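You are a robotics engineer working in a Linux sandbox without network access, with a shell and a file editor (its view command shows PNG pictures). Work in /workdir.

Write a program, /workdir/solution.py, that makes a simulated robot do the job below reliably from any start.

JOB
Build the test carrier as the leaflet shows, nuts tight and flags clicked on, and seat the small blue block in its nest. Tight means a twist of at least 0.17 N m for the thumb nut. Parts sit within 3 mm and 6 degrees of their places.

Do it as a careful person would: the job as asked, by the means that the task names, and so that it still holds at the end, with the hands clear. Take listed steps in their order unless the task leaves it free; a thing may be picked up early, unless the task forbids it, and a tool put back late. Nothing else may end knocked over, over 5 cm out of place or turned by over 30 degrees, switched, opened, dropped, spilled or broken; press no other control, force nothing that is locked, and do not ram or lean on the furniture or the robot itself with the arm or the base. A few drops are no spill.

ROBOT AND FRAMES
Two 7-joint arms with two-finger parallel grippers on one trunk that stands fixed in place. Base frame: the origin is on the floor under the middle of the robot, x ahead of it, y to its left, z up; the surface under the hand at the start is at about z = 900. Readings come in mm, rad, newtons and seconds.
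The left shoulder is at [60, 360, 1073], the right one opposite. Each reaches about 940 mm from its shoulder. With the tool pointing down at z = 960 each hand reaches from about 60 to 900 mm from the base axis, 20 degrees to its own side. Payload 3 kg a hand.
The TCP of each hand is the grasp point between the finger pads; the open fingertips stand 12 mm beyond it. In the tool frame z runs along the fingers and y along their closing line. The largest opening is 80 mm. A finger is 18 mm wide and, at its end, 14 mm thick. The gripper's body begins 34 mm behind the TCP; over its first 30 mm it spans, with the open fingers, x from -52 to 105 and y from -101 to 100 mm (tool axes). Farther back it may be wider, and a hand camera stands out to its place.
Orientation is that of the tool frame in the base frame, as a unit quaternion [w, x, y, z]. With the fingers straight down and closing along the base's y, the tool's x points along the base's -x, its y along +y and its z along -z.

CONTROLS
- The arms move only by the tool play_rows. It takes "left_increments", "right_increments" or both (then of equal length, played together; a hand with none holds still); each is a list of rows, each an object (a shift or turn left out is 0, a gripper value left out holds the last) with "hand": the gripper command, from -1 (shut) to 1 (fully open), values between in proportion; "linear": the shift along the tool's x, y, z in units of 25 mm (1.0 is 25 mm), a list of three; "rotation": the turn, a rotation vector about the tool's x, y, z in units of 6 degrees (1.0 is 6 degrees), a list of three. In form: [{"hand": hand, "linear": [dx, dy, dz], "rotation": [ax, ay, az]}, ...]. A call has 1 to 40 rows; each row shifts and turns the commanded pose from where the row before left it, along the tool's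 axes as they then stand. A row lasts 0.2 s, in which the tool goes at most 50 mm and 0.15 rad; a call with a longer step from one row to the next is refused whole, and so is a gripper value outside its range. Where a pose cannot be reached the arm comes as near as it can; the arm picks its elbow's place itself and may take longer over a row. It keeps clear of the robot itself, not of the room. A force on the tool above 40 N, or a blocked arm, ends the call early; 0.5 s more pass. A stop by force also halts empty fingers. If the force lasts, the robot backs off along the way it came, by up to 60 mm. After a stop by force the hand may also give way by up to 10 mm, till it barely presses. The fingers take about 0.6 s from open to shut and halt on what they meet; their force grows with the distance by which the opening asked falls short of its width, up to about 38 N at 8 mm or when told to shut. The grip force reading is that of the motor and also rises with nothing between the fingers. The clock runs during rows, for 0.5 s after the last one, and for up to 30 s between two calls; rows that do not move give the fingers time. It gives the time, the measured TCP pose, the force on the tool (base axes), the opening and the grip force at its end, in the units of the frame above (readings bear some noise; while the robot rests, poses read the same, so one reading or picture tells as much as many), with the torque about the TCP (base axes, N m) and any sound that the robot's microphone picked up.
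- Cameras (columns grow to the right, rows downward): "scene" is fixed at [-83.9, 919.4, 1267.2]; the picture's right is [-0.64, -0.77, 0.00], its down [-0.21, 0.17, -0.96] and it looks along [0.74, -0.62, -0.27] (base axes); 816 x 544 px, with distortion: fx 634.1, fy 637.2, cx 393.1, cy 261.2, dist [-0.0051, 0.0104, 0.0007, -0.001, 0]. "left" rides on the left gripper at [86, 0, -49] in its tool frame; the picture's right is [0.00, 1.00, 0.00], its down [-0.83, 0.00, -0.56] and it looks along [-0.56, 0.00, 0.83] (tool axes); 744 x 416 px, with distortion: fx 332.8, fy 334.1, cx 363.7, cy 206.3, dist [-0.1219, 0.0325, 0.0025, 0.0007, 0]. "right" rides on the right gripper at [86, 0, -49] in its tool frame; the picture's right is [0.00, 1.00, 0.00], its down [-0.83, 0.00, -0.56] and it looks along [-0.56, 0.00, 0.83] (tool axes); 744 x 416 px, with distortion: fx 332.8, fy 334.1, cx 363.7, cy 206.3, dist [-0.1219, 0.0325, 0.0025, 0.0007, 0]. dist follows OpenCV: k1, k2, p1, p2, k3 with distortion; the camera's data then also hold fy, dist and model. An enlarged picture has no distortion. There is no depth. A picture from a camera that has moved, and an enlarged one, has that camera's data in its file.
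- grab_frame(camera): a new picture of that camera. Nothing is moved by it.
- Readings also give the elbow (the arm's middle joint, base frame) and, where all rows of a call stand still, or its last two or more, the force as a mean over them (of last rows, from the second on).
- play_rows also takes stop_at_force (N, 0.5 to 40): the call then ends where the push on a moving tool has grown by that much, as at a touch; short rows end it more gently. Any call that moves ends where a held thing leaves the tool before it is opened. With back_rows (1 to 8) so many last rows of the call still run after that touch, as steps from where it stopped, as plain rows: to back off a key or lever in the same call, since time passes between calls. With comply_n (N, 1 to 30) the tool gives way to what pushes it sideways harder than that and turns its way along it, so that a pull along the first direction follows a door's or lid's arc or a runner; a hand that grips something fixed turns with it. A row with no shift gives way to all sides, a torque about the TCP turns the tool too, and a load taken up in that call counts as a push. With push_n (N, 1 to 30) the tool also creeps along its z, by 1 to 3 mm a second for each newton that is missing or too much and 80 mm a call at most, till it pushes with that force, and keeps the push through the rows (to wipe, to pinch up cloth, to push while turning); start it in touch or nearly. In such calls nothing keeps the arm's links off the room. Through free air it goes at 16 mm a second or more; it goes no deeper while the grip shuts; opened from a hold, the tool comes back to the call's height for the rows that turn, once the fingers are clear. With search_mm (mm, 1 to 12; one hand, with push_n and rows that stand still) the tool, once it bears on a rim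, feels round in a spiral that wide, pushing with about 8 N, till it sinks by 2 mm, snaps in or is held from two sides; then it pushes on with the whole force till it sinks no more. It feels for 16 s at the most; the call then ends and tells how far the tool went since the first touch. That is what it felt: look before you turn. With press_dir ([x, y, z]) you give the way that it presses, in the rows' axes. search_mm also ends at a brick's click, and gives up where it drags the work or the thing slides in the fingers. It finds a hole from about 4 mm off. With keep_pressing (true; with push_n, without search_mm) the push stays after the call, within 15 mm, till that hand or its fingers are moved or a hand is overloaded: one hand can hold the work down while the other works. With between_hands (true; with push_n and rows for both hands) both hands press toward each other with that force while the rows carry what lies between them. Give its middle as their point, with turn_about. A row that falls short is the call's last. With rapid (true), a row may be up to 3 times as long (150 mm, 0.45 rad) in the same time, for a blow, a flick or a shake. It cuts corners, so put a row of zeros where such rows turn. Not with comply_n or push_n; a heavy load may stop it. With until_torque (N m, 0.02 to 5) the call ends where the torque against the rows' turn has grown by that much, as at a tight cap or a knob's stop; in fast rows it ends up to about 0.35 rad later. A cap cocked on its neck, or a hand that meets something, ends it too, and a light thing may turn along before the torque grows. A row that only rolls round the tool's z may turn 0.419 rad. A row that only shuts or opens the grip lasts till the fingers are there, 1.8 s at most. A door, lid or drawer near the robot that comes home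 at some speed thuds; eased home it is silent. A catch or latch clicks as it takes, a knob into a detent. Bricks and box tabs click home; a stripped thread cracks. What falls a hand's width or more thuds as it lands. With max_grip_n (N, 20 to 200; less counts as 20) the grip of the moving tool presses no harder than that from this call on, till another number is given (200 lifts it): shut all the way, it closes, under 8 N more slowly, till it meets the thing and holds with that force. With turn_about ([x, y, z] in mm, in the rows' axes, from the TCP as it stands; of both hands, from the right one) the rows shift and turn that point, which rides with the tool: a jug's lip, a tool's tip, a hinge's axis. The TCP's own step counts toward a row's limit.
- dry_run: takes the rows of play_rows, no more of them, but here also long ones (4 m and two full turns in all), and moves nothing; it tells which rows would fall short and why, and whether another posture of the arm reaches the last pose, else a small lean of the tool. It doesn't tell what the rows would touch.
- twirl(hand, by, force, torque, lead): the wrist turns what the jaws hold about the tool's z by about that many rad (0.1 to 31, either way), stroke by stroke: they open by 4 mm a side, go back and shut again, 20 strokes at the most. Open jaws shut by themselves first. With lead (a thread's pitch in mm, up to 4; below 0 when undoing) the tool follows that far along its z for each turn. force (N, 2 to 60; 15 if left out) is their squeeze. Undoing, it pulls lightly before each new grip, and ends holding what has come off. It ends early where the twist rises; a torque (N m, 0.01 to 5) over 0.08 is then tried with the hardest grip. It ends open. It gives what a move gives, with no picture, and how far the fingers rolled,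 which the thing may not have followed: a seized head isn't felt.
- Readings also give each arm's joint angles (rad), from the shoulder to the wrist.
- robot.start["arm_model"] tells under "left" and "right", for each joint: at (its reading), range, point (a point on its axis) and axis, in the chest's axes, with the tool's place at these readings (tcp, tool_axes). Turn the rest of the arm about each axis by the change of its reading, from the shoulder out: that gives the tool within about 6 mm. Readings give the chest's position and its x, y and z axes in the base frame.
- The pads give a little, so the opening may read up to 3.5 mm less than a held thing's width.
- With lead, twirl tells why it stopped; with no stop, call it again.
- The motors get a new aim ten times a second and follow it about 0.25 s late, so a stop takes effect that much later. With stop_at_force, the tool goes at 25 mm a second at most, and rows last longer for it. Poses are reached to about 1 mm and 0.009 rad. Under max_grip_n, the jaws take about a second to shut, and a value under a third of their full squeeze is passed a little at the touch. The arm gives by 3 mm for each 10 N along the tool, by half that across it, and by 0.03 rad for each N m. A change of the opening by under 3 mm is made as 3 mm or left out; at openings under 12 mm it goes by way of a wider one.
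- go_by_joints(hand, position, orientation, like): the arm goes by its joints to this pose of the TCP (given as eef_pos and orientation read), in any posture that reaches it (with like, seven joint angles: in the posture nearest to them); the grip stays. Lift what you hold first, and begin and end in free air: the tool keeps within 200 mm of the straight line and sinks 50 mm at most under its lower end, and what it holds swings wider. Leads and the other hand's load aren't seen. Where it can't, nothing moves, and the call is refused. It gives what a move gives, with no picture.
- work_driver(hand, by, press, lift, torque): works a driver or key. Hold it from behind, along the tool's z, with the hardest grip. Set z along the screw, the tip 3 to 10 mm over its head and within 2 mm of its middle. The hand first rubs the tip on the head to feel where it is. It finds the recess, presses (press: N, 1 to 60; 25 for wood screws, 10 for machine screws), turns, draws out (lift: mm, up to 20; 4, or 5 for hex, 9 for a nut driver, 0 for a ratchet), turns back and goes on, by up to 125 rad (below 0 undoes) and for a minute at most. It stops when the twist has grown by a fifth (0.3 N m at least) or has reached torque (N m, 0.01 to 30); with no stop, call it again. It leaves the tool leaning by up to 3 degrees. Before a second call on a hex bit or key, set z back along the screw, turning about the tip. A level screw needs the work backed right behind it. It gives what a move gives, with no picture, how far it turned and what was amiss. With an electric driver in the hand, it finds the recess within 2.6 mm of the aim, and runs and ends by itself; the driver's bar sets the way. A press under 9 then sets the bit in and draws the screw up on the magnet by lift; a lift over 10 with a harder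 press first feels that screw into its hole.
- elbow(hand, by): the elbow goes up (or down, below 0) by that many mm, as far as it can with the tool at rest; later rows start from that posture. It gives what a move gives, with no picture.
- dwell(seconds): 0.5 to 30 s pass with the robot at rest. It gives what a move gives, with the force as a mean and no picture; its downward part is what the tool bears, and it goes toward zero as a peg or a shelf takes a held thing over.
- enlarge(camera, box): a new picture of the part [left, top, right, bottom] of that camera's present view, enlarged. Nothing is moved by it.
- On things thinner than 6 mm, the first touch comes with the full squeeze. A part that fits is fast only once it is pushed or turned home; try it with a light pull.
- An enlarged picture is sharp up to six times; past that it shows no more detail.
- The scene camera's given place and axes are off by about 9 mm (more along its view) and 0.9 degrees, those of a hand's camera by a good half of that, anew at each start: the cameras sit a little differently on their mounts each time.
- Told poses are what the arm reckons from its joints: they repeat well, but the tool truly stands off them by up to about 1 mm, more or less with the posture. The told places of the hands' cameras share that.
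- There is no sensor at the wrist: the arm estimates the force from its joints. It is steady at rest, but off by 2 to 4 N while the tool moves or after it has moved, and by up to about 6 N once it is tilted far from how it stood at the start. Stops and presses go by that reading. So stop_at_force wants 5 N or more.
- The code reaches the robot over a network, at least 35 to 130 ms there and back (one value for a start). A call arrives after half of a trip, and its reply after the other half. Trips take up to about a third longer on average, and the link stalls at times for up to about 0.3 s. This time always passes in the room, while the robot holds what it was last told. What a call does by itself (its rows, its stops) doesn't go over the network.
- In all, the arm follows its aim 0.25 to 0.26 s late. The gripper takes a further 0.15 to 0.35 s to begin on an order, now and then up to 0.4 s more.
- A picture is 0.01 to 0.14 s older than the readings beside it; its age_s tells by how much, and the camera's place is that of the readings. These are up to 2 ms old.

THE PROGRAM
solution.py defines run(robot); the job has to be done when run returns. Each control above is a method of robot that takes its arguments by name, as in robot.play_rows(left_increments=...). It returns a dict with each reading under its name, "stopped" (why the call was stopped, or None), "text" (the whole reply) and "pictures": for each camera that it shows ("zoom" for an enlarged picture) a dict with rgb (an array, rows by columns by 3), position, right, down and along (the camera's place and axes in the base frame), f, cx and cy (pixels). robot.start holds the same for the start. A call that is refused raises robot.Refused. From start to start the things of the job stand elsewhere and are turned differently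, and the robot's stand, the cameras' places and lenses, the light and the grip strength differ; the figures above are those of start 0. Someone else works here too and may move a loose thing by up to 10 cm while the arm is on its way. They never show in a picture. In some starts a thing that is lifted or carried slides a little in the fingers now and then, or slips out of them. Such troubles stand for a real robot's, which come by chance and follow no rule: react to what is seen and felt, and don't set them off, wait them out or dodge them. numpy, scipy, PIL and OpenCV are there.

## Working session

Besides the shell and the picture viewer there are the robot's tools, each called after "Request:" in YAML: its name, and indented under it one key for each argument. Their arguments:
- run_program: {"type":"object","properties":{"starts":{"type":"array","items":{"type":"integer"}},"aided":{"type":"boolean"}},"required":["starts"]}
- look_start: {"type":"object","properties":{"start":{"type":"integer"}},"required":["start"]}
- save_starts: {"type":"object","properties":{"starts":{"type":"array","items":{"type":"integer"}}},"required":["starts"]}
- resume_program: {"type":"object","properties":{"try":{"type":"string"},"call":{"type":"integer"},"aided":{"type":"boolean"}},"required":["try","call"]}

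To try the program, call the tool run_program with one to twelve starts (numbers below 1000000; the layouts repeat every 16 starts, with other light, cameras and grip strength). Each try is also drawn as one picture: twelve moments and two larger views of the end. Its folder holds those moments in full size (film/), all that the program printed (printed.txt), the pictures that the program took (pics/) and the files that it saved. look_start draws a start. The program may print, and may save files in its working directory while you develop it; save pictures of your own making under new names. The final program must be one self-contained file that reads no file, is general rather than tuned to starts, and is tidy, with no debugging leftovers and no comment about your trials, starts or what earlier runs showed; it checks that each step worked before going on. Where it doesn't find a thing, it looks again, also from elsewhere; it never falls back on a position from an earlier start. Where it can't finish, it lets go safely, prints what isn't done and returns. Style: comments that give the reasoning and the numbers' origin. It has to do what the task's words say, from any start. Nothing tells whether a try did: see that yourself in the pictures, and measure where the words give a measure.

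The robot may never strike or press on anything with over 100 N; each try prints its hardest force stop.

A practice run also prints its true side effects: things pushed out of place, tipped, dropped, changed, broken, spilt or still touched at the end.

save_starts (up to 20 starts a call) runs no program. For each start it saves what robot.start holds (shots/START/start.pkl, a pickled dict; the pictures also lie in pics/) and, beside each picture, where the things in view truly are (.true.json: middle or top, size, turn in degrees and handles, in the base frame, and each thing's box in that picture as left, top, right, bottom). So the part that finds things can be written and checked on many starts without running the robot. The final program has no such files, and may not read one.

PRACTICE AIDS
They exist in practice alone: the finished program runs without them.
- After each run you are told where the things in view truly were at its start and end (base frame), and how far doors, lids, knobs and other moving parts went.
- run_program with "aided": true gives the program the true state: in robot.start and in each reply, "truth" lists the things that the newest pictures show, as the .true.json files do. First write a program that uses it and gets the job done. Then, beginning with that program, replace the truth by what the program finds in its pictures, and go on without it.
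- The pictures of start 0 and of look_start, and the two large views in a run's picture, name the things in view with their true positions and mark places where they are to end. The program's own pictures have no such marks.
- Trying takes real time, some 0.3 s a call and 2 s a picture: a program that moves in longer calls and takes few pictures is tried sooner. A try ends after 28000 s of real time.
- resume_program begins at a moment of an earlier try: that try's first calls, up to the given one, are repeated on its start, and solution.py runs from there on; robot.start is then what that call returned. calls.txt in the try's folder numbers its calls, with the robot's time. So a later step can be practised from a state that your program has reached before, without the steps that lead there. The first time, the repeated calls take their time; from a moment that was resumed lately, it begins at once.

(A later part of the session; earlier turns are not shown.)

```bash
cd /workdir; cat src/40_arm* src/50_plan*
```

```text
# ---------------------------------------------------------------------------------------- arms

DOWN = turn('y', 180)   # the tool with its fingers straight down and its camera towards -x
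FULL_FRAME = (0, 0, 744, 416)

# What stands out from the fingers, in the tool frame, measured in pictures of the hand.
HAND = [box((-19, 19), (-102, 102), (-64, -34)), box((-24, 24), (-102, 102), (-100, -64)),   # body
        box((-53, -24), (-17, 17), (-85, -47)),     # plug
        box((73, 111), (-16, 16), (-86, -48)),      # camera
        box((24, 80), (-10, 10), (-100, -68)),      # its stalk
        box((-24, 24), (-100, 92), (-165, -100)),   # lead and guide handle
        cylinder(45, (-260, -100))]                 # last link
# The links' lengths follow from the arm model's joint points.
UPPER_ARM, FOREARM, WRIST_ASIDE, WRIST_BEHIND = 326.6, 392.8, 88.0, 207.0
LINK_RADIUS, BULGE = 55.0, 75.0   # the forearm bulges to its left at the wrist
LONGEST_STRETCH = UPPER_ARM + FOREARM - 4   # just short of the straight arm
SCANT = -2.0    # the least room that will do: it leaves the hand 2 mm
PLENTY = 22.0   # more room than this makes no difference


class Cloud:
    """Points all over some things, to measure room against. For work around one place, low
    points far from it are left out: no part of the arm comes down there."""

    def __init__(self, things, place=None):
        points = np.vstack([np.zeros((0, 3))] + [thing.points() for thing in things])
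        if place is not None:
            points = points[4 * (points[:, 2] - COUNTER) > np.hypot(*(points[:, :2] - place[:2, 3]).T) - 125]
        self.points = points[np.argsort(points[:, 2])].T.astype(np.float32, order='C')

    def above(self, z):
        return self.points[:, np.searchsorted(self.points[2], np.float32(z - PLENTY)):]

    def gap(self, solids, pose):
        """How near the solids of something at this pose come to a point or to the counter."""
        lowest, back = min(solid.lowest(pose) for solid in solids), inverse(pose).astype(np.float32)
        least = min(PLENTY, lowest - COUNTER)
        points = back[:3, :3] @ self.above(lowest) + back[:3, 3:]
        bounds = np.array([solid.bounds for solid in solids], np.float32) + np.float32([[[-PLENTY]], [[PLENTY]]])
        points = points[:, ((points > bounds[:, 0].min(0)) & (points < bounds[:, 1].max(0))).all(0)]
        for solid, (low, high) in zip(solids, bounds):
            near = points[:, ((points > low) & (points < high)).all(0)]
            if near.size:
                least = min(least, solid.distance(near.T).min())
        return least

    def link_gap(self, start, end):
        """The same for a link of the arm between two points."""
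        points = self.above(min(start[2], end[2]) - LINK_RADIUS) - np.float32(start)[:, None]
        link = np.float32(end - start)
        aside = points - link[:, None] * np.clip(link @ points / (link @ link), 0, 1)
        return np.sqrt((aside * aside).sum(0).min(initial=1e6)) - LINK_RADIUS


class Arm(Thing):
    """One arm with its gripper and camera. As a thing it is the tool frame, which carries parts."""

    def __init__(self, robot, side, readings):
        self.robot, self.side, self.readings, self.on = robot, side, readings, None
        self.camera = Thing(None, nominal_mount())
        self.aim = self.pose   # rows start from the pose last asked for, not from the one reached
        model = robot.start['arm_model'][side]
        self.shoulder = np.add(readings['chest position'], model['point'][0])
        self.outward = np.sign(self.shoulder[1])
        self.waiting = shift(340, 520 * self.outward, 1250) @ DOWN   # out of the other arm's way
        # The last joint turns with the tool's yaw against the arm's own heading.
        limits = np.degrees(model['range'][6]) * np.sign(model['axis'][6][2])
        self.middle_roll, self.most_roll = limits.mean(), np.ptp(limits) / 2 - 14

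    @property
    def local(self):
        w, *xyz = self.readings[self.side + '_orientation']
        pose = shift(*self.readings[self.side + '_eef_pos'])
        pose[:3, :3] = Rotation.from_quat([*xyz, w]).as_matrix()
        return pose

    @property
    def opening(self):
        return self.readings[self.side + '_width']

    # Poses are blended as place, roll, tilt and lean, so that the last joint stays in its range.

    def numbers(self, pose):
        axes = pose @ DOWN
        roll = wrap(heading(axes[:, 0]) - heading(pose[:3, 3] - self.shoulder) - self.middle_roll)
        return np.array([*pose[:3, 3], roll, np.degrees(np.arcsin(-axes[2, 0])), heading(axes[2, 2:0:-1])])

    def pose_of(self, numbers):
        yaw = numbers[3] + heading(numbers[:3] - self.shoulder) + self.middle_roll
        return shift(*numbers[:3]) @ turn('z', yaw) @ turn('y', numbers[4]) @ turn('x', numbers[5]) @ DOWN

    def between(self, start, end, step, angle):
        """The poses after start up to end, at most a step and an angle apart."""
        first = self.numbers(start)
        way = self.numbers(end) - first
        swing = abs(heading(end[:3, 3] - self.shoulder) - heading(start[:3, 3] - self.shoulder) + way[3])
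        count = int(max(np.linalg.norm(way[:3]) / step, np.hypot(swing, np.hypot(*way[4:])) / angle)) + 1
        return [self.pose_of(first + way * k / count) for k in range(1, count + 1)]

    def joints(self, tool):
        """Where the last joint and the wrist are for this tool pose."""
        axis = tool[:3, 2]
        last = tool[:3, 3] - WRIST_BEHIND * axis
        back = self.shoulder - last
        return last, last + WRIST_ASIDE * unit(back - (back @ axis) * axis)

    def stretch(self, tool):
        return np.linalg.norm(self.joints(tool)[1] - self.shoulder)

    def reserve(self, tool):
        """How far within the arm's reach a pose is; below 0 it is out of reach. More than 340 mm
        over the middle, the hand would meet the other arm where that one waits."""
        stretch = self.stretch(tool)
        return min(LONGEST_STRETCH - stretch, stretch - 290, tool[1, 3] * self.outward + 340,
                   self.most_roll - abs(self.numbers(tool)[3]))

    def links(self, tool):
        """The ends of the wrist's and the forearm's links for this tool pose, with the elbow up."""
        last, wrist = self.joints(tool)
        stretch, ahead = self.stretch(tool), unit(wrist - self.shoulder)
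        along = (stretch ** 2 + UPPER_ARM ** 2 - FOREARM ** 2) / (2 * stretch)
        aside = np.sqrt(max(0.0, UPPER_ARM ** 2 - along ** 2))
        elbow = self.shoulder + along * ahead + aside * unit((0, 0, 1) - ahead[2] * ahead)
        bulge = wrist + BULGE * unit(np.cross(ahead, tool[:3, 2]))
        return (last, wrist), (wrist, elbow), (bulge, (wrist + elbow) / 2)

    def room(self, tools, opening, cloud, hopeless=SCANT):
        """The least room that the arm has at any of these poses, beyond what the errors of seeing
        and moving need. The fingers' place is known best and they have to work close to things,
        so their millimetres count threefold. Once it is less than hopeless, no more is measured."""
        def rooms():
            yield from map(self.reserve, tools)
            for tool in tools:
                yield cloud.gap(HAND, tool) - 4
                yield 3 * (cloud.gap(fingers(round(opening)).solids, tool) - 1)
                yield min(cloud.link_gap(*ends) for ends in self.links(tool)) - 6

        least = PLENTY
        for room in rooms():
            least = min(least, room)
            if least < hopeless:
                break
        return least

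    def call(self, control, **arguments):
        reply = getattr(self.robot, control)(**arguments)
        self.readings.update(reply)
        if reply['stopped'] or control != 'play_rows':
            self.aim = self.pose
        return reply

    def play(self, rows, **options):
        """Plays rows, in as many calls as they need, and gives the last reply."""
        for first in range(0, len(rows), 40):
            reply = self.call('play_rows', **{self.side + '_increments': rows[first:first + 40]}, **options)
            if reply['stopped']:
                break
        return reply

    def follow(self, poses, opening=None, stop_at=None):
        """Goes through the poses, one to a row. With stop_at it ends at a push of so many
        newtons; without, it has to get there."""
        rows = []
        for before, after in zip([self.aim] + poses, poses):
            step = inverse(before) @ after
            rows.append({'linear': list(step[:3, 3] / 25),
                         'rotation': list(Rotation.from_matrix(step[:3, :3]).as_rotvec(degrees=True) / 6)})
        if opening is not None:
            rows[0]['hand'] = opening / 40 - 1
        # The arm lags: two still rows let it come to rest.
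        reply = self.play(rows, stop_at_force=stop_at) if stop_at else self.play(rows + [{}, {}])
        if stop_at and reply['stopped']:   # the robot's aim is then the point of the way that the tool has reached
            nearest = min(poses, key=lambda pose: np.linalg.norm((pose - self.pose)[:3, 3]))
            self.aim = raised(nearest, self.pose[2, 3] - nearest[2, 3])
            return reply
        miss = np.linalg.norm((self.pose - poses[-1])[:3, 3])
        if reply['stopped'] or miss > 8:
            self.aim = self.pose
            raise Trouble(f"the {self.side} hand stopped {miss:.0f} mm short ({reply['stopped']})")
        self.aim = poses[-1]
        return reply

    def move(self, *goals, speed=200, **how):
        """Goes straight from goal to goal, at speed mm/s."""
        poses = [self.aim]
        for goal in goals:
            poses += self.between(poses[-1], goal, speed / 5, 7)
        return self.follow(poses[1:], **how)

    def glide(self, *goals, **how):
        """A move from free air. It counts from where the tool is, which takes out the arm's error."""
        self.aim = self.pose
        return self.move(*goals, **how)

    def roll(self, angle, lead=0.0):
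        """Turns the tool about its z, and follows a thread of this pitch."""
        count = int(abs(angle) / 23) + 1   # a row may roll by 24 degrees
        return self.follow([self.aim @ turn('z', angle * k / count) @ shift(z=lead * angle / 360 * k / count)
                            for k in range(1, count + 1)])

    def grip(self, opening):
        return self.play([{'hand': opening / 40 - 1}])

    def look(self, section=FULL_FRAME):
        """A picture of this section of the camera's frame; enlarged ones come without distortion."""
        picture = self.robot.enlarge(camera=self.side, box=list(section))['pictures']['zoom']
        return View(picture, self.pose, self.camera, self.opening)


# ------------------------------------------------------------------------------------ planning

CARRY = COUNTER + 100      # a carried part's underside: over the bar's cups and the carrier's nuts
OVER_ALL = COUNTER + 340   # a hand this high clears the leaflet and the bottles
ALL_ROUND = tuple(range(0, 360, 15))
GRASP_PLAY, RELEASE_PLAY = 15, 9   # the fingers open this much wider than the part
AMPLE = 7.0                # room that leaves nothing to wish for
RELAY = 40.0               # the cost of setting a part down to grasp it anew


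class Grip(NamedTuple):
    """How a part is held: the pads close on its width at height over its underside, with the
    line that lies depth beyond the TCP, at one of the offsets along the part's x. At a pinch
    they may grip spare mm higher, and askew by skew degrees, which turns the part as they close."""
    width: float
    height: float
    depth: float
    spare: float
    offsets: tuple = (0,)
    skew: float = 8


# Parts are held by their tops, so that the fingertips stay over the nest's rim and the nuts when
# the part is home. The puck is held by its nest, off the middle so that the fingers miss its pins.
GRIPS = {
    BRACKET: Grip(28, 2.5, 8.5, 1.5, (0, 22, -22, 44, -44), 12),
    SPACER: Grip(18, 12, 8, 3),
    PUCK: Grip(54.6, 18.5, 6.5, 3, (17, -17)),
    WASHER: Grip(18, 1.5, 7.5, 1.5),
    NUT: Grip(25, 21.5, 6.5, 3),
    FLAG: Grip(15, 20.5, 6.5, 3),
    BLOCK: Grip(45, 39.5, 5, 4, (0, 13, -13), 28),
}


class Seat(NamedTuple):
    """Where a part goes: a pose on its base. It meets its stud, pin or nest at mouth mm over that
    pose, and may be let go at any of the heights in slides, to slide the rest of the way."""
    shape: Shape
    base: Thing
    local: np.ndarray
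    mouth: float
    slides: tuple = (0,)

    @property
    def pose(self):
        return self.base.pose @ self.local


def effort(arm, tool):
    """What speaks against a pose: a nearly straight arm feels badly, and a long roll takes time."""
    roll = abs(arm.numbers(tool)[3] - arm.numbers(arm.pose)[3])
    return 0.2 * max(0.0, arm.stretch(tool) - 675) + 0.01 * roll


def squeeze(room):
    """What speaks against a pose with so little room."""
    return 2.5 * max(0.0, AMPLE - room) + 10 * max(0.0, -room)


def cheapest(options, *further_costs):
    """Of options (cost, choice), the choice whose cost plus further costs is least, with that sum.
    The further costs are dear to work out, so choices that cannot win are passed over."""
    best, least = None, np.inf
    for total, choice in sorted(options, key=lambda option: option[0]):
        for further_cost in further_costs:
            if total < least:
                total += further_cost(choice)
        if total < least:
            best, least = choice, total
    return best, least


def plan_placing(arm, held, seat, cloud):
    """For a part that sits in the hand at pose held: by how much to turn it about its seat's axis
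    and how far over the seat to let go (None if there is no way), and what that costs."""
    width, rise = GRIPS[seat.shape].width, CARRY - seat.pose[2, 3]
    tools = {yaw: seat.pose @ turn('z', yaw) @ inverse(held) for yaw in range(0, 360, seat.shape.period or 15)}

    def tightness(choice):
        way = [raised(tools[choice[0]], z) for z in (choice[1], (choice[1] + rise) / 2, rise)]
        room = arm.room(way, width + RELEASE_PLAY, cloud)
        if room > SCANT:
            room = min(room, arm.room(way[:1], width - 1, cloud))
        return squeeze(room) if room > SCANT else np.inf

    costs = {yaw: effort(arm, raised(tool, rise)) for yaw, tool in tools.items()}
    return cheapest([(costs[yaw] + 0.4 * (slide - seat.slides[0]), (yaw, slide))
                     for yaw in tools for slide in seat.slides], tightness)


class Grasp:
    """A way to take a part. Its bends say how it departs from the plain grasp from straight above:
    offset along the part, skew, tilt about the closing line, lean across it, a shallower hold,
    a wider opening, and a step aside on the way up, as from under the leaflet."""
    COSTS = np.array([0.25, 0.8, 0.35, 1.2, 1.5, 0.3, 0.3])   # for each mm or degree of a bend
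    STRIDES = np.array([8, 6, 8, 5, 2, 4, 25])                # telling changes of the bends

    def __init__(self, arm, part, yaw, bends):
        grip = GRIPS[part.shape]
        most = np.array([max(grip.offsets), grip.skew, 60, 14, grip.spare, 80 - GRASP_PLAY - grip.width, 60])
        least = np.array([*-most[:4], 0, -8, -most[6]])
        self.arm, self.part, self.yaw, self.bends = arm, part, yaw, np.clip(bends, least, most)
        offset, skew, tilt, lean, shallow, wider, self.aside = self.bends
        self.opening = grip.width + GRASP_PLAY + wider
        tool = (part.pose @ turn('z', yaw) @ shift(offset, 0, grip.height + shallow) @ turn('z', skew)
                @ turn('y', tilt) @ turn('x', lean) @ DOWN @ shift(z=-grip.depth))
        # A thin part that lies on the counter itself is taken with the very tips.
        tips = min(pad.lowest(tool) for pad in fingers(round(self.opening)).solids)
        self.tool = raised(tool, max(0.0, COUNTER + 1.2 - tips))
        # The way up: first straight, till the fingertips are clear of the part's place.
        step, rise = self.aside * unit(self.tool[:2, 1]), CARRY - part.pose[2, 3]
        stops = [(0, 0), (0, 16)] + [(0.5, 26), (1, 36)] * bool(self.aside)
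        self.lifts = [shift(*(share * step), z) for share, z in stops + [(1, 55), (1, rise)]]
        self.way = [lift @ self.tool for lift in self.lifts]
        is_round = np.array([0, not part.shape.period, 0, 0, 0, 0, 0])   # then skew is only yaw
        self.price = np.abs(self.bends) @ (self.COSTS * (1 - is_round)) + effort(arm, self.way[-1])
        self.room, self.cost = -np.inf, np.inf

    def weigh(self, everything, others, hopeless=-15.0):
        """Works out the room and the cost among all things, and all others than the part."""
        self.room = self.arm.room(self.way, self.opening, everything, hopeless)
        if self.room >= hopeless:
            self.room = min(self.room, self.arm.room(self.way[:1], GRIPS[self.part.shape].width, others, hopeless))
            for lift in self.lifts[2:4] if self.aside else ():
                self.room = min(self.room, others.gap(self.part.shape.solids, lift @ self.part.pose) - 3)
        self.cost = self.price + squeeze(self.room)
        return self

    def improved(self, clouds, tries, chance):
        """The best grasp that so many small changes at random lead to."""
        best = self
        for _ in range(tries):
            change = chance.normal(size=7) * self.STRIDES * (chance.random(7) < 0.4) * chance.uniform(0.1, 1)
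            bends = np.where(chance.random(7) < 0.1, 0, best.bends + change)   # some bends prove needless
            other, hopeless = Grasp(self.arm, self.part, self.yaw, bends), min(best.room, AMPLE) - 4
            if other.price < best.cost and other.weigh(*clouds, hopeless).cost < best.cost and other.room >= hopeless:
                best = other
        return best


def clouds_for(part, things):
    return Cloud(things, part.pose), Cloud([thing for thing in things if thing is not part], part.pose)


def plan_grasp(arms, part, seat, things, failed=(), thorough=True):
    """The best grasp of a part, if it may be one that takes the part straight to its seat.
    Grasps like those that have failed are shunned. None if there is no room for any."""
    clouds, onward_costs = clouds_for(part, things), {}
    at_seat = seat and Cloud([thing for thing in things if thing is not part], seat.pose)

    def onward(grasp):
        kind = grasp.arm, grasp.yaw * bool(part.shape.period), *grasp.bends[:5].round()
        if seat and grasp.room > SCANT and kind not in onward_costs:
            held = inverse(grasp.tool) @ part.pose
            onward_costs[kind] = min(plan_placing(grasp.arm, held, seat, at_seat)[1], RELAY)
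        return onward_costs.get(kind, 0.0) if grasp.room > SCANT else np.inf

    def handicap(grasp):   # changing arms takes time
        alike = [other.arm is grasp.arm and np.abs(other.tool - grasp.tool)[:3, :3].max() < 0.4 for other in failed]
        return 4 * (grasp.arm is not arms[0]) + 20 * sum(alike)

    def seeds(lean, wider):
        return [Grasp(arm, part, yaw, (offset, 0, tilt, lean, 0, wider, 0)) for arm in arms
                for yaw in range(0, 360, part.shape.period or 15) for offset in GRIPS[part.shape].offsets
                for tilt in (0, 12, -12, 24, -24, 36, -36, 50)]

    pool = seeds(0, 0)
    best, _ = cheapest([(grasp.price + handicap(grasp), grasp) for grasp in pool],
                       lambda grasp: squeeze(grasp.weigh(*clouds).room), onward)
    if thorough and not (best and best.room > AMPLE - 2):
        # Where it is tight, many grasps are bent a little, and the more promising ones further.
        if not best:
            pool += [grasp.weigh(*clouds) for lean in (-10, 10) for grasp in seeds(lean, -7)]
        chance = np.random.default_rng(0)
        for count, tries in ((24, 20), (10, 40), (5, 80), (3, 150)):
            pool = sorted(pool, key=lambda grasp: grasp.cost + handicap(grasp))[:count]
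            pool = [grasp.improved(clouds, tries, chance) for grasp in pool]
        best, _ = cheapest([(grasp.cost + handicap(grasp), grasp) for grasp in pool + [best] if grasp], onward)
    return best


def plan_route(arm, goal, things):
    """Poses that lead to the goal clear of everything: straight if that will do, else higher up
    or by a place nearer the robot, where the hand does its turning."""
    cloud = Cloud([thing for thing in things if thing.on is not arm])
    loads = [thing for thing in things if thing.on is arm]
    start, opening = arm.pose, arm.opening if loads else 80

    def room(tool):
        gaps = [cloud.gap(load.shape.solids, tool @ load.local) for load in loads]
        return min([arm.room([tool], opening, cloud, -np.inf)] + gaps)

    first, last = arm.numbers(start), arm.numbers(goal)
    routes = [[goal]]
    for z in (max(first[2], last[2]), CARRY + 90, OVER_ALL):
        routes.append([raised(start, z - first[2]), raised(goal, z - last[2]), goal])
        for x, y in itertools.product((600, 480, 360), (-150, 0, 150, 300)):
            turning = [arm.pose_of(np.r_[x, y * arm.outward, z, ends[3:]]) for ends in (first, last)]
            routes += [turning + [goal], turning + [raised(goal, z - last[2]), goal],
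                       [raised(start, z - first[2])] + turning + [goal]]
    routes.sort(key=lambda route: sum(np.linalg.norm((b - a)[:3, 3]) for a, b in zip([start] + route, route)))
    # Near its ends a route cannot have much more room than they have.
    ends = [(end[:3, 3], room(end) - 2) for end in (start, goal)]
    for wanted in (12, 4):
        for route in routes:
            poses = (pose for a, b in zip([start] + route, route) for pose in arm.between(a, b, 15, 8))
            if all(room(pose) >= min(wanted, *(least + 0.05 * np.linalg.norm(pose[:3, 3] - place)
                                               for place, least in ends)) for pose in poses):
                return route
    raise Trouble(f'the {arm.side} hand has no clear way to {goal[:3, 3].round()}')


def plan_look(arm, point, height, things, avoid=()):
    """A tool pose at this height from which the camera looks at the point, as steeply as may be
    and not from the side of any of the poses to avoid; None if there is none."""
    options = []
    for yaw, tilt in itertools.product(ALL_ROUND, (20, 10, 0, -10, -20)):
        tool = shift(z=height) @ turn('z', yaw) @ turn('y', tilt) @ DOWN
        eye = tool @ arm.camera.local
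        spot = eye[:3, 3] + eye[:3, 2] * (point[2] - eye[2, 3]) / eye[2, 2]
        tool = shift(*(point - spot)) @ tool
        if all(tool[:3, 1] @ other[:3, 1] < 0.5 for other in avoid):
            options.append((0.2 * (20 - tilt) + effort(arm, tool), tool))
    cloud = Cloud(things)
    return cheapest(options, lambda tool: 0.0 if arm.room([tool], 80, cloud) > 12 else np.inf)[0]
```

```bash
cd /workdir; cat src/60_bench* src/70_job*
```

```text
# ----------------------------------------------------------------------- keeping track of things

# What is looked for after the jig and the leaflet: shape, how many, and on what height it stands.
# Large things come first, so that their details are not taken for small parts.
OBSTACLES = ((CUP, 3, 0), (MEASURE, 1, 0))
PARTS = ((BRACKET, 1, REST), (PUCK, 1, 0), (BLOCK, 1, 0), (NUT, 2, 0), (FLAG, 2, 0), (RAIL, 1, 0),
         (SPACER, 2, 0), (WASHER, 2, REST))
WORK_AREA = (300, 1050), (-450, 550)
LOOKOUTS = ((450, 260, OVER_ALL, 12), (450, 100, OVER_ALL, 12), (620, 100, OVER_ALL - 20, 6),
            (620, 260, OVER_ALL - 20, 6))   # x, y to the arm's own side, z and tilt
GOOD_MATCH = 0.55   # a thing in its place matches with 0.7 to 1, a wrong place with up to 0.4


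def around(pose, reach):
    return [(middle - reach, middle + reach) for middle in pose[:2, 3]]


class Bench:
    """What is known of the things on the counter, and the looking that keeps it up to date."""

    def __init__(self, robot):
        readings = dict(robot.start)
        self.arms = [Arm(robot, side, readings) for side in ('left', 'right')]   # the one at work first
        self.things, self.jig, self.hull = [], None, None

    def all(self, shape):
        return [thing for thing in self.things if thing.shape is shape]

    def park(self, arm):
        arm.glide(*plan_route(arm, arm.waiting, self.things), opening=80)

    def travel(self, arm, goal, opening=None):
        """Takes a hand to the goal by a clear way, after the other one has made room."""
        if arm is not self.arms[0]:
            self.park(self.arms[0])
            self.arms.reverse()
        arm.glide(*plan_route(arm, goal, self.things), opening=opening)

    def look_at(self, place, heights, arms, earlier=()):
        """A view of a place from another side than the earlier views, or None if none can be had."""
        for height, arm in itertools.product(heights, arms):
            tool = plan_look(arm, place[:3, 3], height, self.things, [view.tool for view in earlier])
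            if tool is not None:
                self.travel(arm, tool, opening=80)
                return arm.look()
        return None

    def overview(self, arm):
        views = []
        for x, y, z, tilt in LOOKOUTS:
            self.travel(arm, shift(x, 10 + y * arm.outward, z) @ turn('y', tilt) @ DOWN, opening=80)
            views.append(arm.look())
        find_fingers(views)
        return views

    def calibrate(self, views):
        """Fits the cameras' mounts so that all these views agree on the jig and on the fingers."""
        freedom = {view.camera: (3, 3, 3, 0.6, 0.6, 0.6) for view in views}
        freedom[self.jig] = (5, 5, 0.5, 0, 0, 3)
        return fit([(view, thing) for view in views for thing in (self.jig, view.fingers)], freedom, (4, 2.5, 1.5, 1))

    def search(self, shape, near, **how):
        """Looks for one more thing of this shape from several sides, first near a place and then
        all over the counter, and adds it to the known ones."""
        grid = [shift(x, y, COUNTER) for x in (520, 760) for y in (-250, 0, 250, 480)]
        heights = (CARRY + 130, OVER_ALL) if self.all(LEAFLET) else (OVER_ALL,)
        for place in [near] + sorted(grid, key=lambda place: apart(place, near)):
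            views = []
            while len(views) < 3 and (view := self.look_at(place, heights, list(self.arms), views)):
                views.append(view)
                overhead = Overhead(views, *around(place, 150 + shape.radius), self.all(LEAFLET))
                for thing in overhead.find(shape, 1, self.things, **how):
                    self.things.append(thing)
                    return thing
        raise Trouble(f'the {shape.name} is nowhere to be seen')

    def gather(self, overhead, shape, count, **how):
        """Finds so many things of a shape: in the overhead picture, or else by looking again."""
        self.things += overhead.find(shape, count, self.things, **how)
        while len(self.all(shape)) < count:
            self.search(shape, shift(600, 100, COUNTER), **how)
        return self.all(shape)

    def survey(self):
        """Finds all things, and with the jig's pattern the true places of the hands' cameras."""
        left, right = self.arms
        for arm in self.arms:
            arm.move(raised(arm.pose, max(0.0, OVER_ALL - arm.pose[2, 3])))
        self.park(right)
        views = self.overview(left)
        self.jig, = self.gather(Overhead(views, *WORK_AREA, []), JIG, 1, least=0.9)
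        self.calibrate(views)
        views += self.overview(right)
        self.calibrate(views)
        self.gather(Overhead(views, (300, 1000), (-100, 900), []), LEAFLET, 1, yaws=np.arange(-110, -69, 1.5), least=0.9)
        for arm in right, left:   # only a close view tells a camera's turn from its shift
            view = self.look_at(raised(self.jig.pose, DECK), (CARRY + 20, CARRY + 70), [arm])
            if view:
                self.calibrate([view])
        settle(self.all(LEAFLET)[0], views, [], 8.0)
        overhead = Overhead(views, *WORK_AREA, self.all(LEAFLET))
        for shape, count, height in OBSTACLES:
            self.things += overhead.find(shape, count, self.things)
        for shape, count, height in PARTS:
            self.gather(overhead, shape, count, stances=[shift(z=COUNTER + height)])
            if shape is BRACKET:
                self.things.append(Thing(REST_BAR, raised(self.all(BRACKET)[0].pose, -REST)))

    def refresh(self, view, part):
        """Brings the places of a part and its neighbours up to date; says whether it is still there."""
        for thing in self.things:
            near = apart(thing.pose, part.pose) < 130 + thing.shape.radius
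            if near and thing is not part and thing.on is None and thing.shape not in (REST_BAR, RAIL):
                before = thing.pose
                if settle(thing, [view], self.things, 3.0) < GOOD_MATCH:
                    thing.put(before)
        before = part.pose
        if settle(part, [view], self.things) >= GOOD_MATCH:
            return True
        part.put(before)
        return False

    def relocate(self, thing, view=None):
        """Finds a thing that is not where it was: in the view at hand, or else by looking again."""
        stances = [shift(z=COUNTER)] + [shift(z=COUNTER + REST)] * (thing.shape in (BRACKET, WASHER))
        known = [other for other in self.things if thing not in other.carriers()]
        found = view and Overhead([view], *around(thing.pose, 150 + thing.shape.radius),
                                  self.all(LEAFLET)).find(thing.shape, 1, known, stances)
        if not found:
            everything, self.things = self.things, known
            try:
                found = [self.search(thing.shape, shift(*thing.pose[:2, 3], COUNTER), stances=stances)]
            finally:
                self.things = everything
        thing.put(found[0].pose)

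    def find_jig(self, view):
        """Measures where the jig stands, by its belt and by the large parts on it."""
        self.jig.put(raised(self.jig.pose, COUNTER - self.jig.pose[2, 3]))
        loads = [thing for thing in self.things if thing.on is self.jig and thing.shape in (BRACKET, PUCK)]
        freedom = {self.jig: (3, 3, 0.6, 0, 0, 2)} | {load: (0.3, 0.3, 0.2, 0, 0, 0.4) for load in loads}
        return fit([(view, thing) for thing in [self.jig] + loads], freedom, (3, 2, 1), self.things)

    def find_hold(self, view, part, guesses=()):
        """Measures how a part sits in the fingers. It starts from how it sat last and from the
        other guesses; if none matches well, the part may have slid or swung between the pads."""
        arm, line = part.on, shift(z=GRIPS[part.shape].depth)
        best, best_match = part.local, 0.0

        def attempt(start):
            nonlocal best, best_match
            hold = Thing(None, line, arm)
            part.local, part.on = inverse(line) @ start, hold
            match = fit([(view, part)], {hold: (0.8, 0.25, 0.8, 1, 2, 1)}, (2.5, 1.5, 1, 0.6))
            part.put(part.pose, arm)
            if match > best_match + 0.03:
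                best, best_match = part.local, match

        for guess in (part.local, *guesses):
            attempt(guess)
        stride = min(10, 200 / part.shape.radius)   # degrees that move the part's ends by 3.5 mm
        slips = ([turn('y', s * k * stride) for k in (1, 2, 3, 4) for s in SIDES]
                 + [shift(z=z) for z in (3, -3, 6)] + [shift(x) for x in (3, -3)])
        for _ in range(2):
            start = best
            for slip in slips if best_match < 0.8 else ():
                attempt(line @ slip @ inverse(line) @ start)
        part.local = best
        return best_match

# ------------------------------------------------------------------------------------- the job

TRIES = 6
THREAD_PITCH, THREAD_TURNS = 1.0, 6   # from the start of the thread till the nut is on its washer
TIGHT = 0.25                          # N m: half as much again as asked for
LEDGE = 53.5                          # parts catch at this height on a stud, where its thread ends


def seats_on(jig, puck):
    """The leaflet's steps. Each part's height follows from those of the parts under it."""
    def on_studs(shape, xs, z, slides):
        return [Seat(shape, jig, shift(x, 0, z), STUD_TOP - z, slides) for x in xs]

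    studs = (STUD, -STUD)
    return (on_studs(BRACKET, [0], DECK, (5, 9, 13, 18, 24))
            + on_studs(SPACER, studs, DECK + 5, (1, 5, 10, 15, 20))
            + on_studs(PUCK, [0], DECK + 21, (0.5, 4))
            + on_studs(WASHER, studs, DECK + 29, (7, 11, 13))
            + on_studs(NUT, studs, DECK + 32 + THREAD_PITCH * THREAD_TURNS, (0,))
            + [Seat(FLAG, puck, shift(0, y, 8), 12) for y in studs]
            + [Seat(BLOCK, puck, shift(z=8), 16, (0.5, 3))])


class Job(Bench):
    """The handling of the parts."""

    def others(self, part):
        return [thing for thing in self.things if thing is not part]

    def choose_grasp(self, part, seat, failed):
        """Plans a grasp. If another loose part leaves too little room, that one is set aside first."""
        grasp = plan_grasp(self.arms, part, seat, self.things, failed)
        if seat and (not grasp or grasp.room < 0):
            for other in self.others(part):
                if other.shape in GRIPS and other.on is None and apart(other.pose, part.pose) < 130:
                    freed = plan_grasp(self.arms, part, seat, self.others(other), failed)
                    if freed and freed.room > 2:
                        self.pick(other, None, [])
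                        self.set_aside(other, part)
                        return self.choose_grasp(part, seat, failed)
        if not grasp:
            raise Trouble(f'there is no room to grasp the {part.shape.name}')
        return grasp

    def correct(self, grasp):
        """The grasp for where its part is seen now; None if it is not there or has no room."""
        arm, part = grasp.arm, grasp.part
        view = arm.look()
        if not self.refresh(view, part):
            return None
        clouds = clouds_for(part, self.things)
        exact = Grasp(arm, part, grasp.yaw, grasp.bends).weigh(*clouds)
        if exact.room < min(grasp.room, AMPLE) - 2:
            exact = exact.improved(clouds, 150, np.random.default_rng(0))
        return exact if exact.room > SCANT else None

    def descend(self, arm, way, part):
        """Goes down through these poses, ready to stop at a touch."""
        if arm.move(*way, speed=25, stop_at=10)['stopped']:
            raise Trouble(f'the hand met something on its way to the {part.shape.name}')

    def withdraw(self, grasp):
        arm = grasp.arm
        arm.move(*[pose for pose in grasp.way[1:-1] if pose[2, 3] > arm.pose[2, 3]], grasp.way[-1], speed=60)

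    def pick(self, part, seat, failed):
        """Takes a part from the counter, lifts it and measures how it sits in the fingers."""
        planned = self.choose_grasp(part, seat, failed)
        arm, grip = planned.arm, GRIPS[part.shape]
        self.travel(arm, planned.way[-1], opening=planned.opening)
        grasp = self.correct(planned)
        if not grasp:
            self.relocate(part, arm.look())
            raise Trouble(f'the {part.shape.name} was not where it had been')
        arm.move(grasp.way[-1], opening=grasp.opening)
        try:
            failed.append(grasp)
            self.descend(arm, grasp.way[-2:0:-1], part)
            before = part.pose
            if settle(part, [arm.look()], self.things, 2.5) < GOOD_MATCH or apart(before, part.pose) > 3:
                part.put(before)
                failed.pop()
                raise Trouble(f'the {part.shape.name} has moved')
            grasp = Grasp(arm, part, grasp.yaw, grasp.bends)
            arm.glide(grasp.way[1])
            self.descend(arm, grasp.way[:1], part)
            held = inverse(arm.pose) @ part.pose
            arm.grip(0)
            # The pads give by up to 3.5 mm; a part that has not turned square yet reads wider.
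            if not -3.5 < arm.opening - grip.width < 2 + 0.5 * np.abs(grasp.bends[[1, 3]]).sum():
                closed = arm.opening
                arm.grip(grasp.opening)
                raise Trouble(f'the fingers closed to {closed:.1f} mm on the {part.shape.name}')
            failed.pop()
        finally:
            self.withdraw(grasp)
        # Closing draws the part to the middle between the fingers, and may turn it square to them.
        line = apply(held, (grasp.bends[0] * np.cos(np.radians(grasp.yaw)), 0, grip.height))
        guesses = [shift(y=-line[1]) @ held]
        for skew, lean in ((0.5, 0.5), (0, 1), (0, 0)):
            square = Grasp(arm, part, grasp.yaw, grasp.bends * (1, skew, 1, lean, 1, 1, 1))
            guesses.append(inverse(square.tool) @ part.pose)
        part.local, part.on = guesses.pop(), arm
        self.check_hold(arm.look(), part, guesses)

    def check_hold(self, view, part, guesses=()):
        if self.find_hold(view, part, guesses) < GOOD_MATCH:
            raise Trouble(f'the {part.shape.name} cannot be made out between the fingers')

    def set_aside(self, part, clear_of=None):
        raise Trouble('no staging yet')

    def ease_past(self, part, goal):
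        """Rocks a part down from the present height by 5 mm, to the pose goal. It sways about its
        place with three unlike periods, so that its holes often cross the studs' middles, and
        bears on what holds it up with 5 N at most. Says whether it has followed."""
        arm, rows = part.on, 22
        height, phase = arm.aim[2, 3] - (goal @ inverse(part.local))[2, 3], 0
        for lower in (height / 2, 0):
            for size in (2, 2, 2.6, 2.6):
                poses = []
                for k in range(1, rows + 1):
                    x, y, yaw = size * min(1, k / 2, (rows - k) / 2) * np.sin((phase + k) * np.array([1.1, 0.83, 0.61]))
                    sway = shift(x, y, np.interp(k, (0, 14), (height, lower))) @ turn('z', 0.6 * yaw)
                    poses.append(goal @ sway @ inverse(part.local))
                arm.follow(poses)
                height, phase = lower, phase + rows
                if arm.pose[2, 3] - arm.aim[2, 3] < 1:
                    break
            else:
                return False
        return True

    def thread_on(self, part, seat, home):
        """Lowers a part past the places where it can catch; says whether it got past them all."""
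        arm, has_two_holes = part.on, part.shape in (BRACKET, PUCK)

        def tool(height):
            return raised(home, height) @ inverse(part.local)

        arm.move(tool(seat.mouth + 5), speed=50)
        arm.glide(tool(seat.mouth + 2.5))
        ledge = self.jig.pose[2, 3] + LEDGE - home[2, 3]
        for catch in (seat.mouth, ledge) if part.shape in (BRACKET, SPACER, PUCK) else (seat.mouth,):
            # A part with one hole mostly slips over the stud's chamfered tip by itself.
            if catch == seat.mouth and not has_two_holes:
                if not arm.move(tool(catch - 4), speed=8, stop_at=6)['stopped']:
                    continue
            if arm.move(tool(catch + 1), speed=20, stop_at=12)['stopped'] or not self.ease_past(part, raised(home, catch - 4)):
                return False
            if has_two_holes:   # with one end caught it would swing in the fingers and hardly be felt
                arm.move(tool(catch - 6), speed=10)
                before = part.points()
                self.check_hold(arm.look(), part)
                if np.max(part.points()[:, 2] - before[:, 2]) > 3.5:
                    return False
        return True

    def place(self, part, seat):
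        """Takes the part in the hand to its seat, lowers it by feel and lets go."""
        arm = part.on
        placing, cost = plan_placing(arm, part.local, seat, Cloud(self.others(part), seat.pose))
        if cost > RELAY:
            return self.set_aside(part)
        yaw, slide = placing
        top = CARRY - seat.pose[2, 3]

        def tool(height):
            return raised(seat.pose @ turn('z', yaw), height) @ inverse(part.local)

        self.travel(arm, tool(top))
        view = arm.look()
        if self.find_jig(view) < GOOD_MATCH:
            raise Trouble('the jig is not where it was')
        self.check_hold(view, part)
        if not self.thread_on(part, seat, seat.pose @ turn('z', yaw)):
            arm.move(raised(arm.aim, CARRY - part.pose[2, 3]), speed=40)
            raise Trouble(f'the {part.shape.name} does not go on')
        height = part.pose[2, 3] - seat.pose[2, 3]
        if part.shape is FLAG:
            arm.move(raised(arm.aim, -8 - height), speed=10, stop_at=24)
        else:
            arm.move(raised(arm.aim, slide - (part.shape is NUT) - height), speed=15, stop_at=10)
        arm.grip(GRIPS[part.shape].width + RELEASE_PLAY)
        part.put(seat.pose @ turn('z', yaw), seat.base)
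        arm.move(raised(arm.aim, top - slide), speed=80)

    def inspect(self, part, seat):
        """Checks in a picture that the part has gone all the way down."""
        view = self.arms[0].look()
        self.find_jig(view)
        home = part.local
        match = fit([(view, part)], {part: (0.6, 0.6, 3, 1, 1, 1)}, (3, 2, 1), self.things)
        off, part.local = np.linalg.norm((part.local - home)[:3, 3]), home
        if match < GOOD_MATCH or off > 2:
            print(f'the {part.shape.name} is not seen in its place')

    def tighten(self, nut):
        """Runs a nut down its thread in long light strokes and has the wrist tighten it."""
        cloud, pads = Cloud(self.others(nut), nut.pose), raised(nut.pose, 28)
        opening = GRIPS[NUT].width + 8
        choices = []
        for arm in self.arms:
            rolls = np.linspace(arm.most_roll - 6, 6 - arm.most_roll, 31)
            free = [arm.room([arm.pose_of(np.r_[pads[:3, 3] - (0, 0, 6), roll, 0, 0])], opening, cloud) > 0 for roll in rolls]
            for is_free, group in itertools.groupby(zip(rolls, free), key=lambda entry: entry[1]):
                span = [roll for roll, _ in group]
                if is_free:
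                    choices.append((span[0] - span[-1] + 30 * (arm is self.arms[0]), span[0], span[-1], arm))
        _, first, last, arm = max(choices, key=lambda choice: choice[0])

        def tool(roll, turns):
            return arm.pose_of(np.r_[pads[:3, 3] - (0, 0, turns * THREAD_PITCH), roll, 0, 0])

        self.travel(arm, raised(tool(first, 0), CARRY - nut.pose[2, 3]), opening=opening)
        self.find_jig(arm.look())
        pads = raised(nut.pose, 28)
        if arm.move(tool(first, 0), speed=25, stop_at=10)['stopped']:
            raise Trouble('the fingers do not get round the nut')
        turns = 0.0
        while turns < THREAD_TURNS - 0.4:
            arm.glide(tool(first, turns))
            arm.grip(GRIPS[NUT].width - 4.5)
            stroke = min(first - last, (THREAD_TURNS - 0.25 - turns) * 360)
            arm.roll(stroke, THREAD_PITCH)
            turns += stroke / 360
            arm.grip(opening)
            arm.roll(-stroke)
        arm.move(tool(first, turns))
        arm.roll((first - last) / 2 - 60)
        for _ in range(3):
            reply = arm.call('twirl', hand=arm.side, by=12, force=15, torque=TIGHT, lead=THREAD_PITCH)
            if 'torque' in (reply['stopped'] or ''):
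                break
        nut.local = raised(nut.local, -THREAD_PITCH * THREAD_TURNS)
        arm.move(raised(arm.aim, CARRY - nut.pose[2, 3]), speed=80)

    def mount(self, seat):
        """Does one of the leaflet's steps."""
        loose = [part for part in self.all(seat.shape) if part.on is None]
        part, failed = min(loose, key=lambda part: apart(part.pose, seat.pose)), []
        for _ in range(TRIES):
            try:
                if part.on is None:
                    self.pick(part, seat, failed)
                self.place(part, seat)
                if part.on is seat.base:
                    self.inspect(part, seat)
                    if part.shape is NUT:
                        self.tighten(part)
                        self.inspect(part, seat)
                    return
            except Trouble as trouble:
                print(f'{trouble}: trying again')
                if part.on is not None and 'go on' not in str(trouble):
                    raise
        raise Trouble(f'the {part.shape.name} could not be put in its place')


def run(robot):
    job = Job(robot)
    try:
        job.survey()
        for seat in seats_on(job.jig, job.all(PUCK)[0]):
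            job.mount(seat)
        job.park(job.arms[0])
    except (Trouble, robot.Refused) as trouble:
        print(f'Not done: {trouble}')
```

```bash
cd /workdir; cat dev/hook.py; cat dev/off.py; ls dev; ls runs/019_start3 | head -30
```

```text
# ======================================================================= DEV HOOK (not in the final program)
import time as _time, pickle as _pickle, os as _os, traceback as _tb
np.set_printoptions(precision=2, suppress=True, linewidth=200)
class _D: quiet=False; job=None; n=0; shots=[]; truth=None; calls=0; t0=_time.time(); log=None; fits=[]; robot=None
def _log(*a):
    if _D.log is None: _D.log=open('log.txt','w')
    print(*a,file=_D.log,flush=True)
def _desc(T): return np.r_[T[:3,3],Rotation.from_matrix(T[:3,:3]).as_euler('ZYX',degrees=True)].round(1)
def _delta(T): return np.r_[T[:3,3],np.degrees(Rotation.from_matrix(T[:3,:3]).as_rotvec())].round(2)
_call0=Arm.call
def _call(self,control,**k):
    t=_time.time(); r=_call0(self,control,**k); _D.calls+=1; h=self.side
    rows=k.get(h+'_increments',[]); hand=[x['hand'] for x in rows if 'hand' in x]
    extra=[l for l in r['text'].split('\n') if not l.startswith(('clock','left_','right_','chest','left joints','right joints','stops so far','truth')) and l.strip()]
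    _log('  #%d t%.0f %s %s n%d%s%s'%(_D.calls,r['clock'],h[0],control[:5],len(rows),' hand%.0f'%((hand[0]+1)*40) if hand else '',' stop%g'%k['stop_at_force'] if 'stop_at_force' in k else ''),self.numbers(self.pose).round(1),'F',r[h+'_ft_force'],'w',r[h+'_width'],'(%.0fs)'%(_time.time()-t),' | '.join(extra)[:300])
    return r
Arm.call=_call
_NAMES={'jig':'belt jig','bracket':'belt bracket','puck':'carrier puck','spacer':'spacer','washer':'washer','block':'small block','thumb nut':'thumb nut','flag':'sensor flag'}
def _look(self,section=FULL_FRAME):
    r=self.robot.enlarge(camera=self.side,box=list(section)); _D.calls+=1; p=r['pictures']['zoom']
    v=View(p,self.pose,self.camera,self.opening); v.rgb=p['rgb']; v.n=_D.n; _D.n+=1; v.truth=r.get('truth')
    state=[(t.shape.name,t.pose.copy(),t.on is self) for t in _D.job.things]
    _pickle.dump(dict(pic={k:p[k] for k in('rgb','f','cx','cy')},tool=self.pose,mount=self.camera.local.copy(),opening=self.opening,side=self.side,truth=v.truth,things=state),open('view%03d.pkl'%v.n,'wb'))
    _log('  #%d look %d'%(_D.calls,v.n),self.side)
    return v
Arm.look=_look
def _err(view,thing):
    c=[t for t in (view.truth or []) if t['name']==_NAMES.get(thing.shape.name)]
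    if not c: return ''
    mid=apply(thing.pose,(0,0,thing.shape.height/2)); t=min(c,key=lambda t:np.linalg.norm(t['centre']-mid))
    return 'ERR %s yaw %.1f truetilt %s'%((mid-t['centre']).round(1),wrap(heading(thing.pose[:,0])-t['yaw'],thing.shape.period or 1e-6),t.get('tilt'))
def _draw(view,things,others):
    im=cv2.resize((255*(view.rgb[...,::-1]/255.)**0.7).astype(np.uint8),None,fx=2,fy=2,interpolation=cv2.INTER_CUBIC)
    for t in things:
        P=view.visible_edges(t,others)[0] if t.shape.name!='fingers' else apply(t.pose,t.shape.edges[:,:3])
        if len(P):
            for u in view.project(P)[0]: cv2.circle(im,(int((u[0]+.5)*32-8),int((u[1]+.5)*32-8)),14,(0,255,0),-1,cv2.LINE_AA,4)
    cv2.imwrite('o%03d.jpg'%view.n,im)
_fit0=fit
def fit(sightings,freedom,reaches,others=()):
    m=_fit0(sightings,freedom,reaches,others)
    if not _D.quiet and len(sightings)<=3 and hasattr(sightings[0][0],'n'):
        v=sightings[0][0]
        _log('     fit v%d %.2f'%(v.n,m),*['%s %s %s;'%(t.shape.name,_desc(t.pose),_err(v,t)) for _,t in sightings if t.shape.name!='fingers'])
        v.drawn=getattr(v,'drawn',set())|{t for _,t in sightings}; _draw(v,v.drawn,others)
    return m
def _wrap(owner,name,after=None):
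    f=getattr(owner,name)
    def g(self,*a,**k):
        _log('>',name,*[x.shape.name for x in a if hasattr(x,'shape') and isinstance(x.shape,Shape)][:1],'[%.0f real, %.0f cpu]'%(_time.time()-_D.t0,_time.process_time()))
        r=f(self,*a,**k)
        if after: after(self,r,*a)
        return r
    setattr(owner,name,g)
def _after_survey(job,r):
    for t in job.things: _log('    thing',t.shape.name,_desc(t.pose)[:4])
def _after_cal(job,r,views): _log('    cal %.2f'%r,_desc(job.jig.pose)[:4],*[(a.side,_delta(inverse(nominal_mount())@a.camera.local)) for a in job.arms])
def _after_grasp(job,g,*a): _log('    grasp',g.arm.side,'yaw',g.yaw,'bends',g.bends.round(1),'room %.1f cost %.1f'%(g.room,g.cost))
_fh0=Job.find_hold
def _fh(self,view,part,guesses=()):
    exp=part.local; _D.quiet=True; m=_fh0(self,view,part,guesses); _D.quiet=False; L=shift(z=GRIPS[part.shape].depth)
    _log('    hold v%d %.2f'%(view.n,m),'moved',_delta(inverse(L)@part.local@inverse(exp)@L),_desc(part.pose),_err(view,part)); view.drawn=getattr(view,'drawn',set())|{part}; _draw(view,view.drawn,self.things)
    return m
Job.find_hold=_fh
for _n,_a in dict(survey=_after_survey,calibrate=_after_cal,search=None,relocate=None,choose_grasp=_after_grasp,pick=None,place=None,set_aside=None,inspect=None,tighten=None,ease_past=None).items(): _wrap(Job,_n,_a)
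_init0=Job.__init__
def _init(self,robot): _init0(self,robot); _D.job=self
Job.__init__=_init
_print0=print
def print(*a,**k):
    _print0(*a,**k)
    if 'file' not in k: _log('!!!',*a)
_run0=run
def run(robot):
    try: _run0(robot)
    except Exception: print(_tb.format_exc())
    _log('END [%.0f real, %.0f cpu]'%(_time.time()-_D.t0,_time.process_time()))
import sys,glob,pickle,json,time,os
import numpy as np, cv2
np.set_printoptions(precision=2,suppress=True,linewidth=200)
for f in sorted(glob.glob('/workdir/src/*.py')): exec(compile(open(f).read(),f,'exec'))
def qpose(p,q):
    T=shift(*p); T[:3,:3]=Rotation.from_quat([*q[1:],q[0]]).as_matrix(); return T
def pinhole(p):
    if 'dist' not in p: return p
    K=np.array([[p['f'],0,p['cx']],[0,p['fy'],p['cy']],[0,0,1]]); N=K.copy(); N[1,1]=p['f']
    return dict(rgb=cv2.undistort(p['rgb'],K,np.array(p['dist']),None,N),f=p['f'],cx=p['cx'],cy=p['cy'])
def mkview(s,cams):
    h=s['hand']; r=s['read']; p=pinhole(s['pic'])
    v=View(p,qpose(r[h+'_eef_pos'],r[h+'_orientation']),cams[h],r[h+'_width']); v.rgb=p['rgb']; v.tag=s['tag']; v.hand=h
    return v
def cams(): return {h:Thing(None,nominal_mount()) for h in ('left','right')}
def load(path,c=None):
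    c=c or cams(); return [mkview(s,c) for s in pickle.load(open(path,'rb'))],c
def survey(n): return load(glob.glob(f'/workdir/runs/01[12]_start{n}/shots.pkl')[0])
def cal0():
    x=np.load('/workdir/dev/cal0_tool.npy'); a=np.arctan2(.5615,.8275)
    A0=np.array([[0,1,0],[-np.cos(a),0,-np.sin(a)],[-np.sin(a),0,np.cos(a)]])
    T=shift(*(np.array([85.6,0,-48.5])+x[4:7])); T[:3,:3]=(Rotation.from_rotvec(x[7:10]).as_matrix()@A0).T; return T
SH={'belt jig':'JIG','belt bracket':'BRACKET','carrier puck':'PUCK','spacer':'SPACER','washer':'WASHER','small block':'BLOCK','thumb nut':'NUT','sensor flag':'FLAG'}
def truth(n):
    T={}
    for c in ('scene','left','right'):
        for t in json.load(open(f'/workdir/shots/{n%16}/pics/000_{c}.true.json'))['things']: T[(t['name'],tuple(t['centre']))]=t
    out=[]
    for t in T.values():
        if t['name'] in SH:
            s=globals()[SH[t['name']]]; out.append(Thing(s,shift(*t['centre'][:2],COUNTER+(REST if s in(BRACKET,WASHER) else 0))@turn('z',t['yaw'])))
    return out
def draw(v,things,others=(),z=1,gamma=0.7,crop=None):
    im=(255*(v.rgb[...,::-1]/255.)**gamma).astype(np.uint8)
    im=cv2.resize(im,None,fx=z,fy=z,interpolation=cv2.INTER_CUBIC)
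    for t in things:
        P=v.visible_edges(t,others)[0] if t is not v.fingers else apply(t.pose,t.shape.edges[:,:3])
        if len(P):
            for u in v.project(P)[0]: cv2.circle(im,(int((u[0]+.5)*z*16-8),int((u[1]+.5)*z*16-8)),16,(0,255,0),-1,cv2.LINE_AA,4)
    return im
def desc(T):
    return np.r_[T[:3,3],Rotation.from_matrix(T[:3,:3]).as_euler('ZYX',degrees=True)]
def delta(T): return np.r_[T[:3,3],np.degrees(Rotation.from_matrix(T[:3,:3]).as_rotvec())]
def grid(ims,out,cols=2):
    h=max(i.shape[0] for i in ims); w=max(i.shape[1] for i in ims)
    M=np.zeros(((len(ims)+cols-1)//cols*h,cols*w,3),np.uint8)
    for k,i in enumerate(ims): M[k//cols*h:k//cols*h+i.shape[0],k%cols*w:k%cols*w+i.shape[1]]=i
    cv2.imwrite(out,M)
NAMES={s.name:s for s in (JIG,REST_BAR,RAIL,BRACKET,SPACER,PUCK,WASHER,NUT,FLAG,BLOCK,CUP,MEASURE,LEAFLET)}
def runview(run,n):
    d=pickle.load(open(f'/workdir/runs/{run}/view{n:03d}.pkl','rb'))
    v=View(d['pic'],d['tool'],Thing(None,d['mount']),d['opening']); v.rgb=d['pic']['rgb']; v.truth=d['truth']; v.side=d['side']
    v.things=[Thing(NAMES[a],b) for a,b,c in d['things']]; v.held=[t for t,(a,b,c) in zip(v.things,d['things']) if c]
    return v
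def rect(v,F,u,w,k=1.5):
    a,b=np.meshgrid(np.arange(u[0],u[1],1/k),np.arange(w[1],w[0],-1/k))
    uv=v.project(apply(F,np.c_[a.ravel(),b.ravel(),0*a.ravel()]))[0].astype(np.float32).reshape(*a.shape,2)
    return cv2.remap(v.rgb[...,::-1].copy(),uv[...,0],uv[...,1],cv2.INTER_CUBIC)
cal0_cam.npy
cal0_mix.npy
cal0_tool.npy
cals.pkl
e1.py
e2.py
e3.py
e4.py
e5.py
e6.py
e7.py
e8.py
exp.sh
g1.py
g2.py
g3.py
g4.py
hook.py
lg.sh
mont.py
off.py
sv.py
sv2.py
sv3.py
t1.py
t10.py
t11.py
t12.py
t13.py
t14.py
t2.py
t3.py
t4.py
t5.py
t6.py
t7.py
t8.py
t9.py
vis0.py
xlib.py
calls.txt
film
film.png
log.txt
o008.jpg
o009.jpg
o010.jpg
o011.jpg
o012.jpg
o013.jpg
o014.jpg
o015.jpg
o016.jpg
o017.jpg
o018.jpg
o019.jpg
o020.jpg
o021.jpg
o022.jpg
o023.jpg
o024.jpg
o025.jpg
o026.jpg
o027.jpg
o028.jpg
o029.jpg
o030.jpg
o031.jpg
o032.jpg
o033.jpg
```

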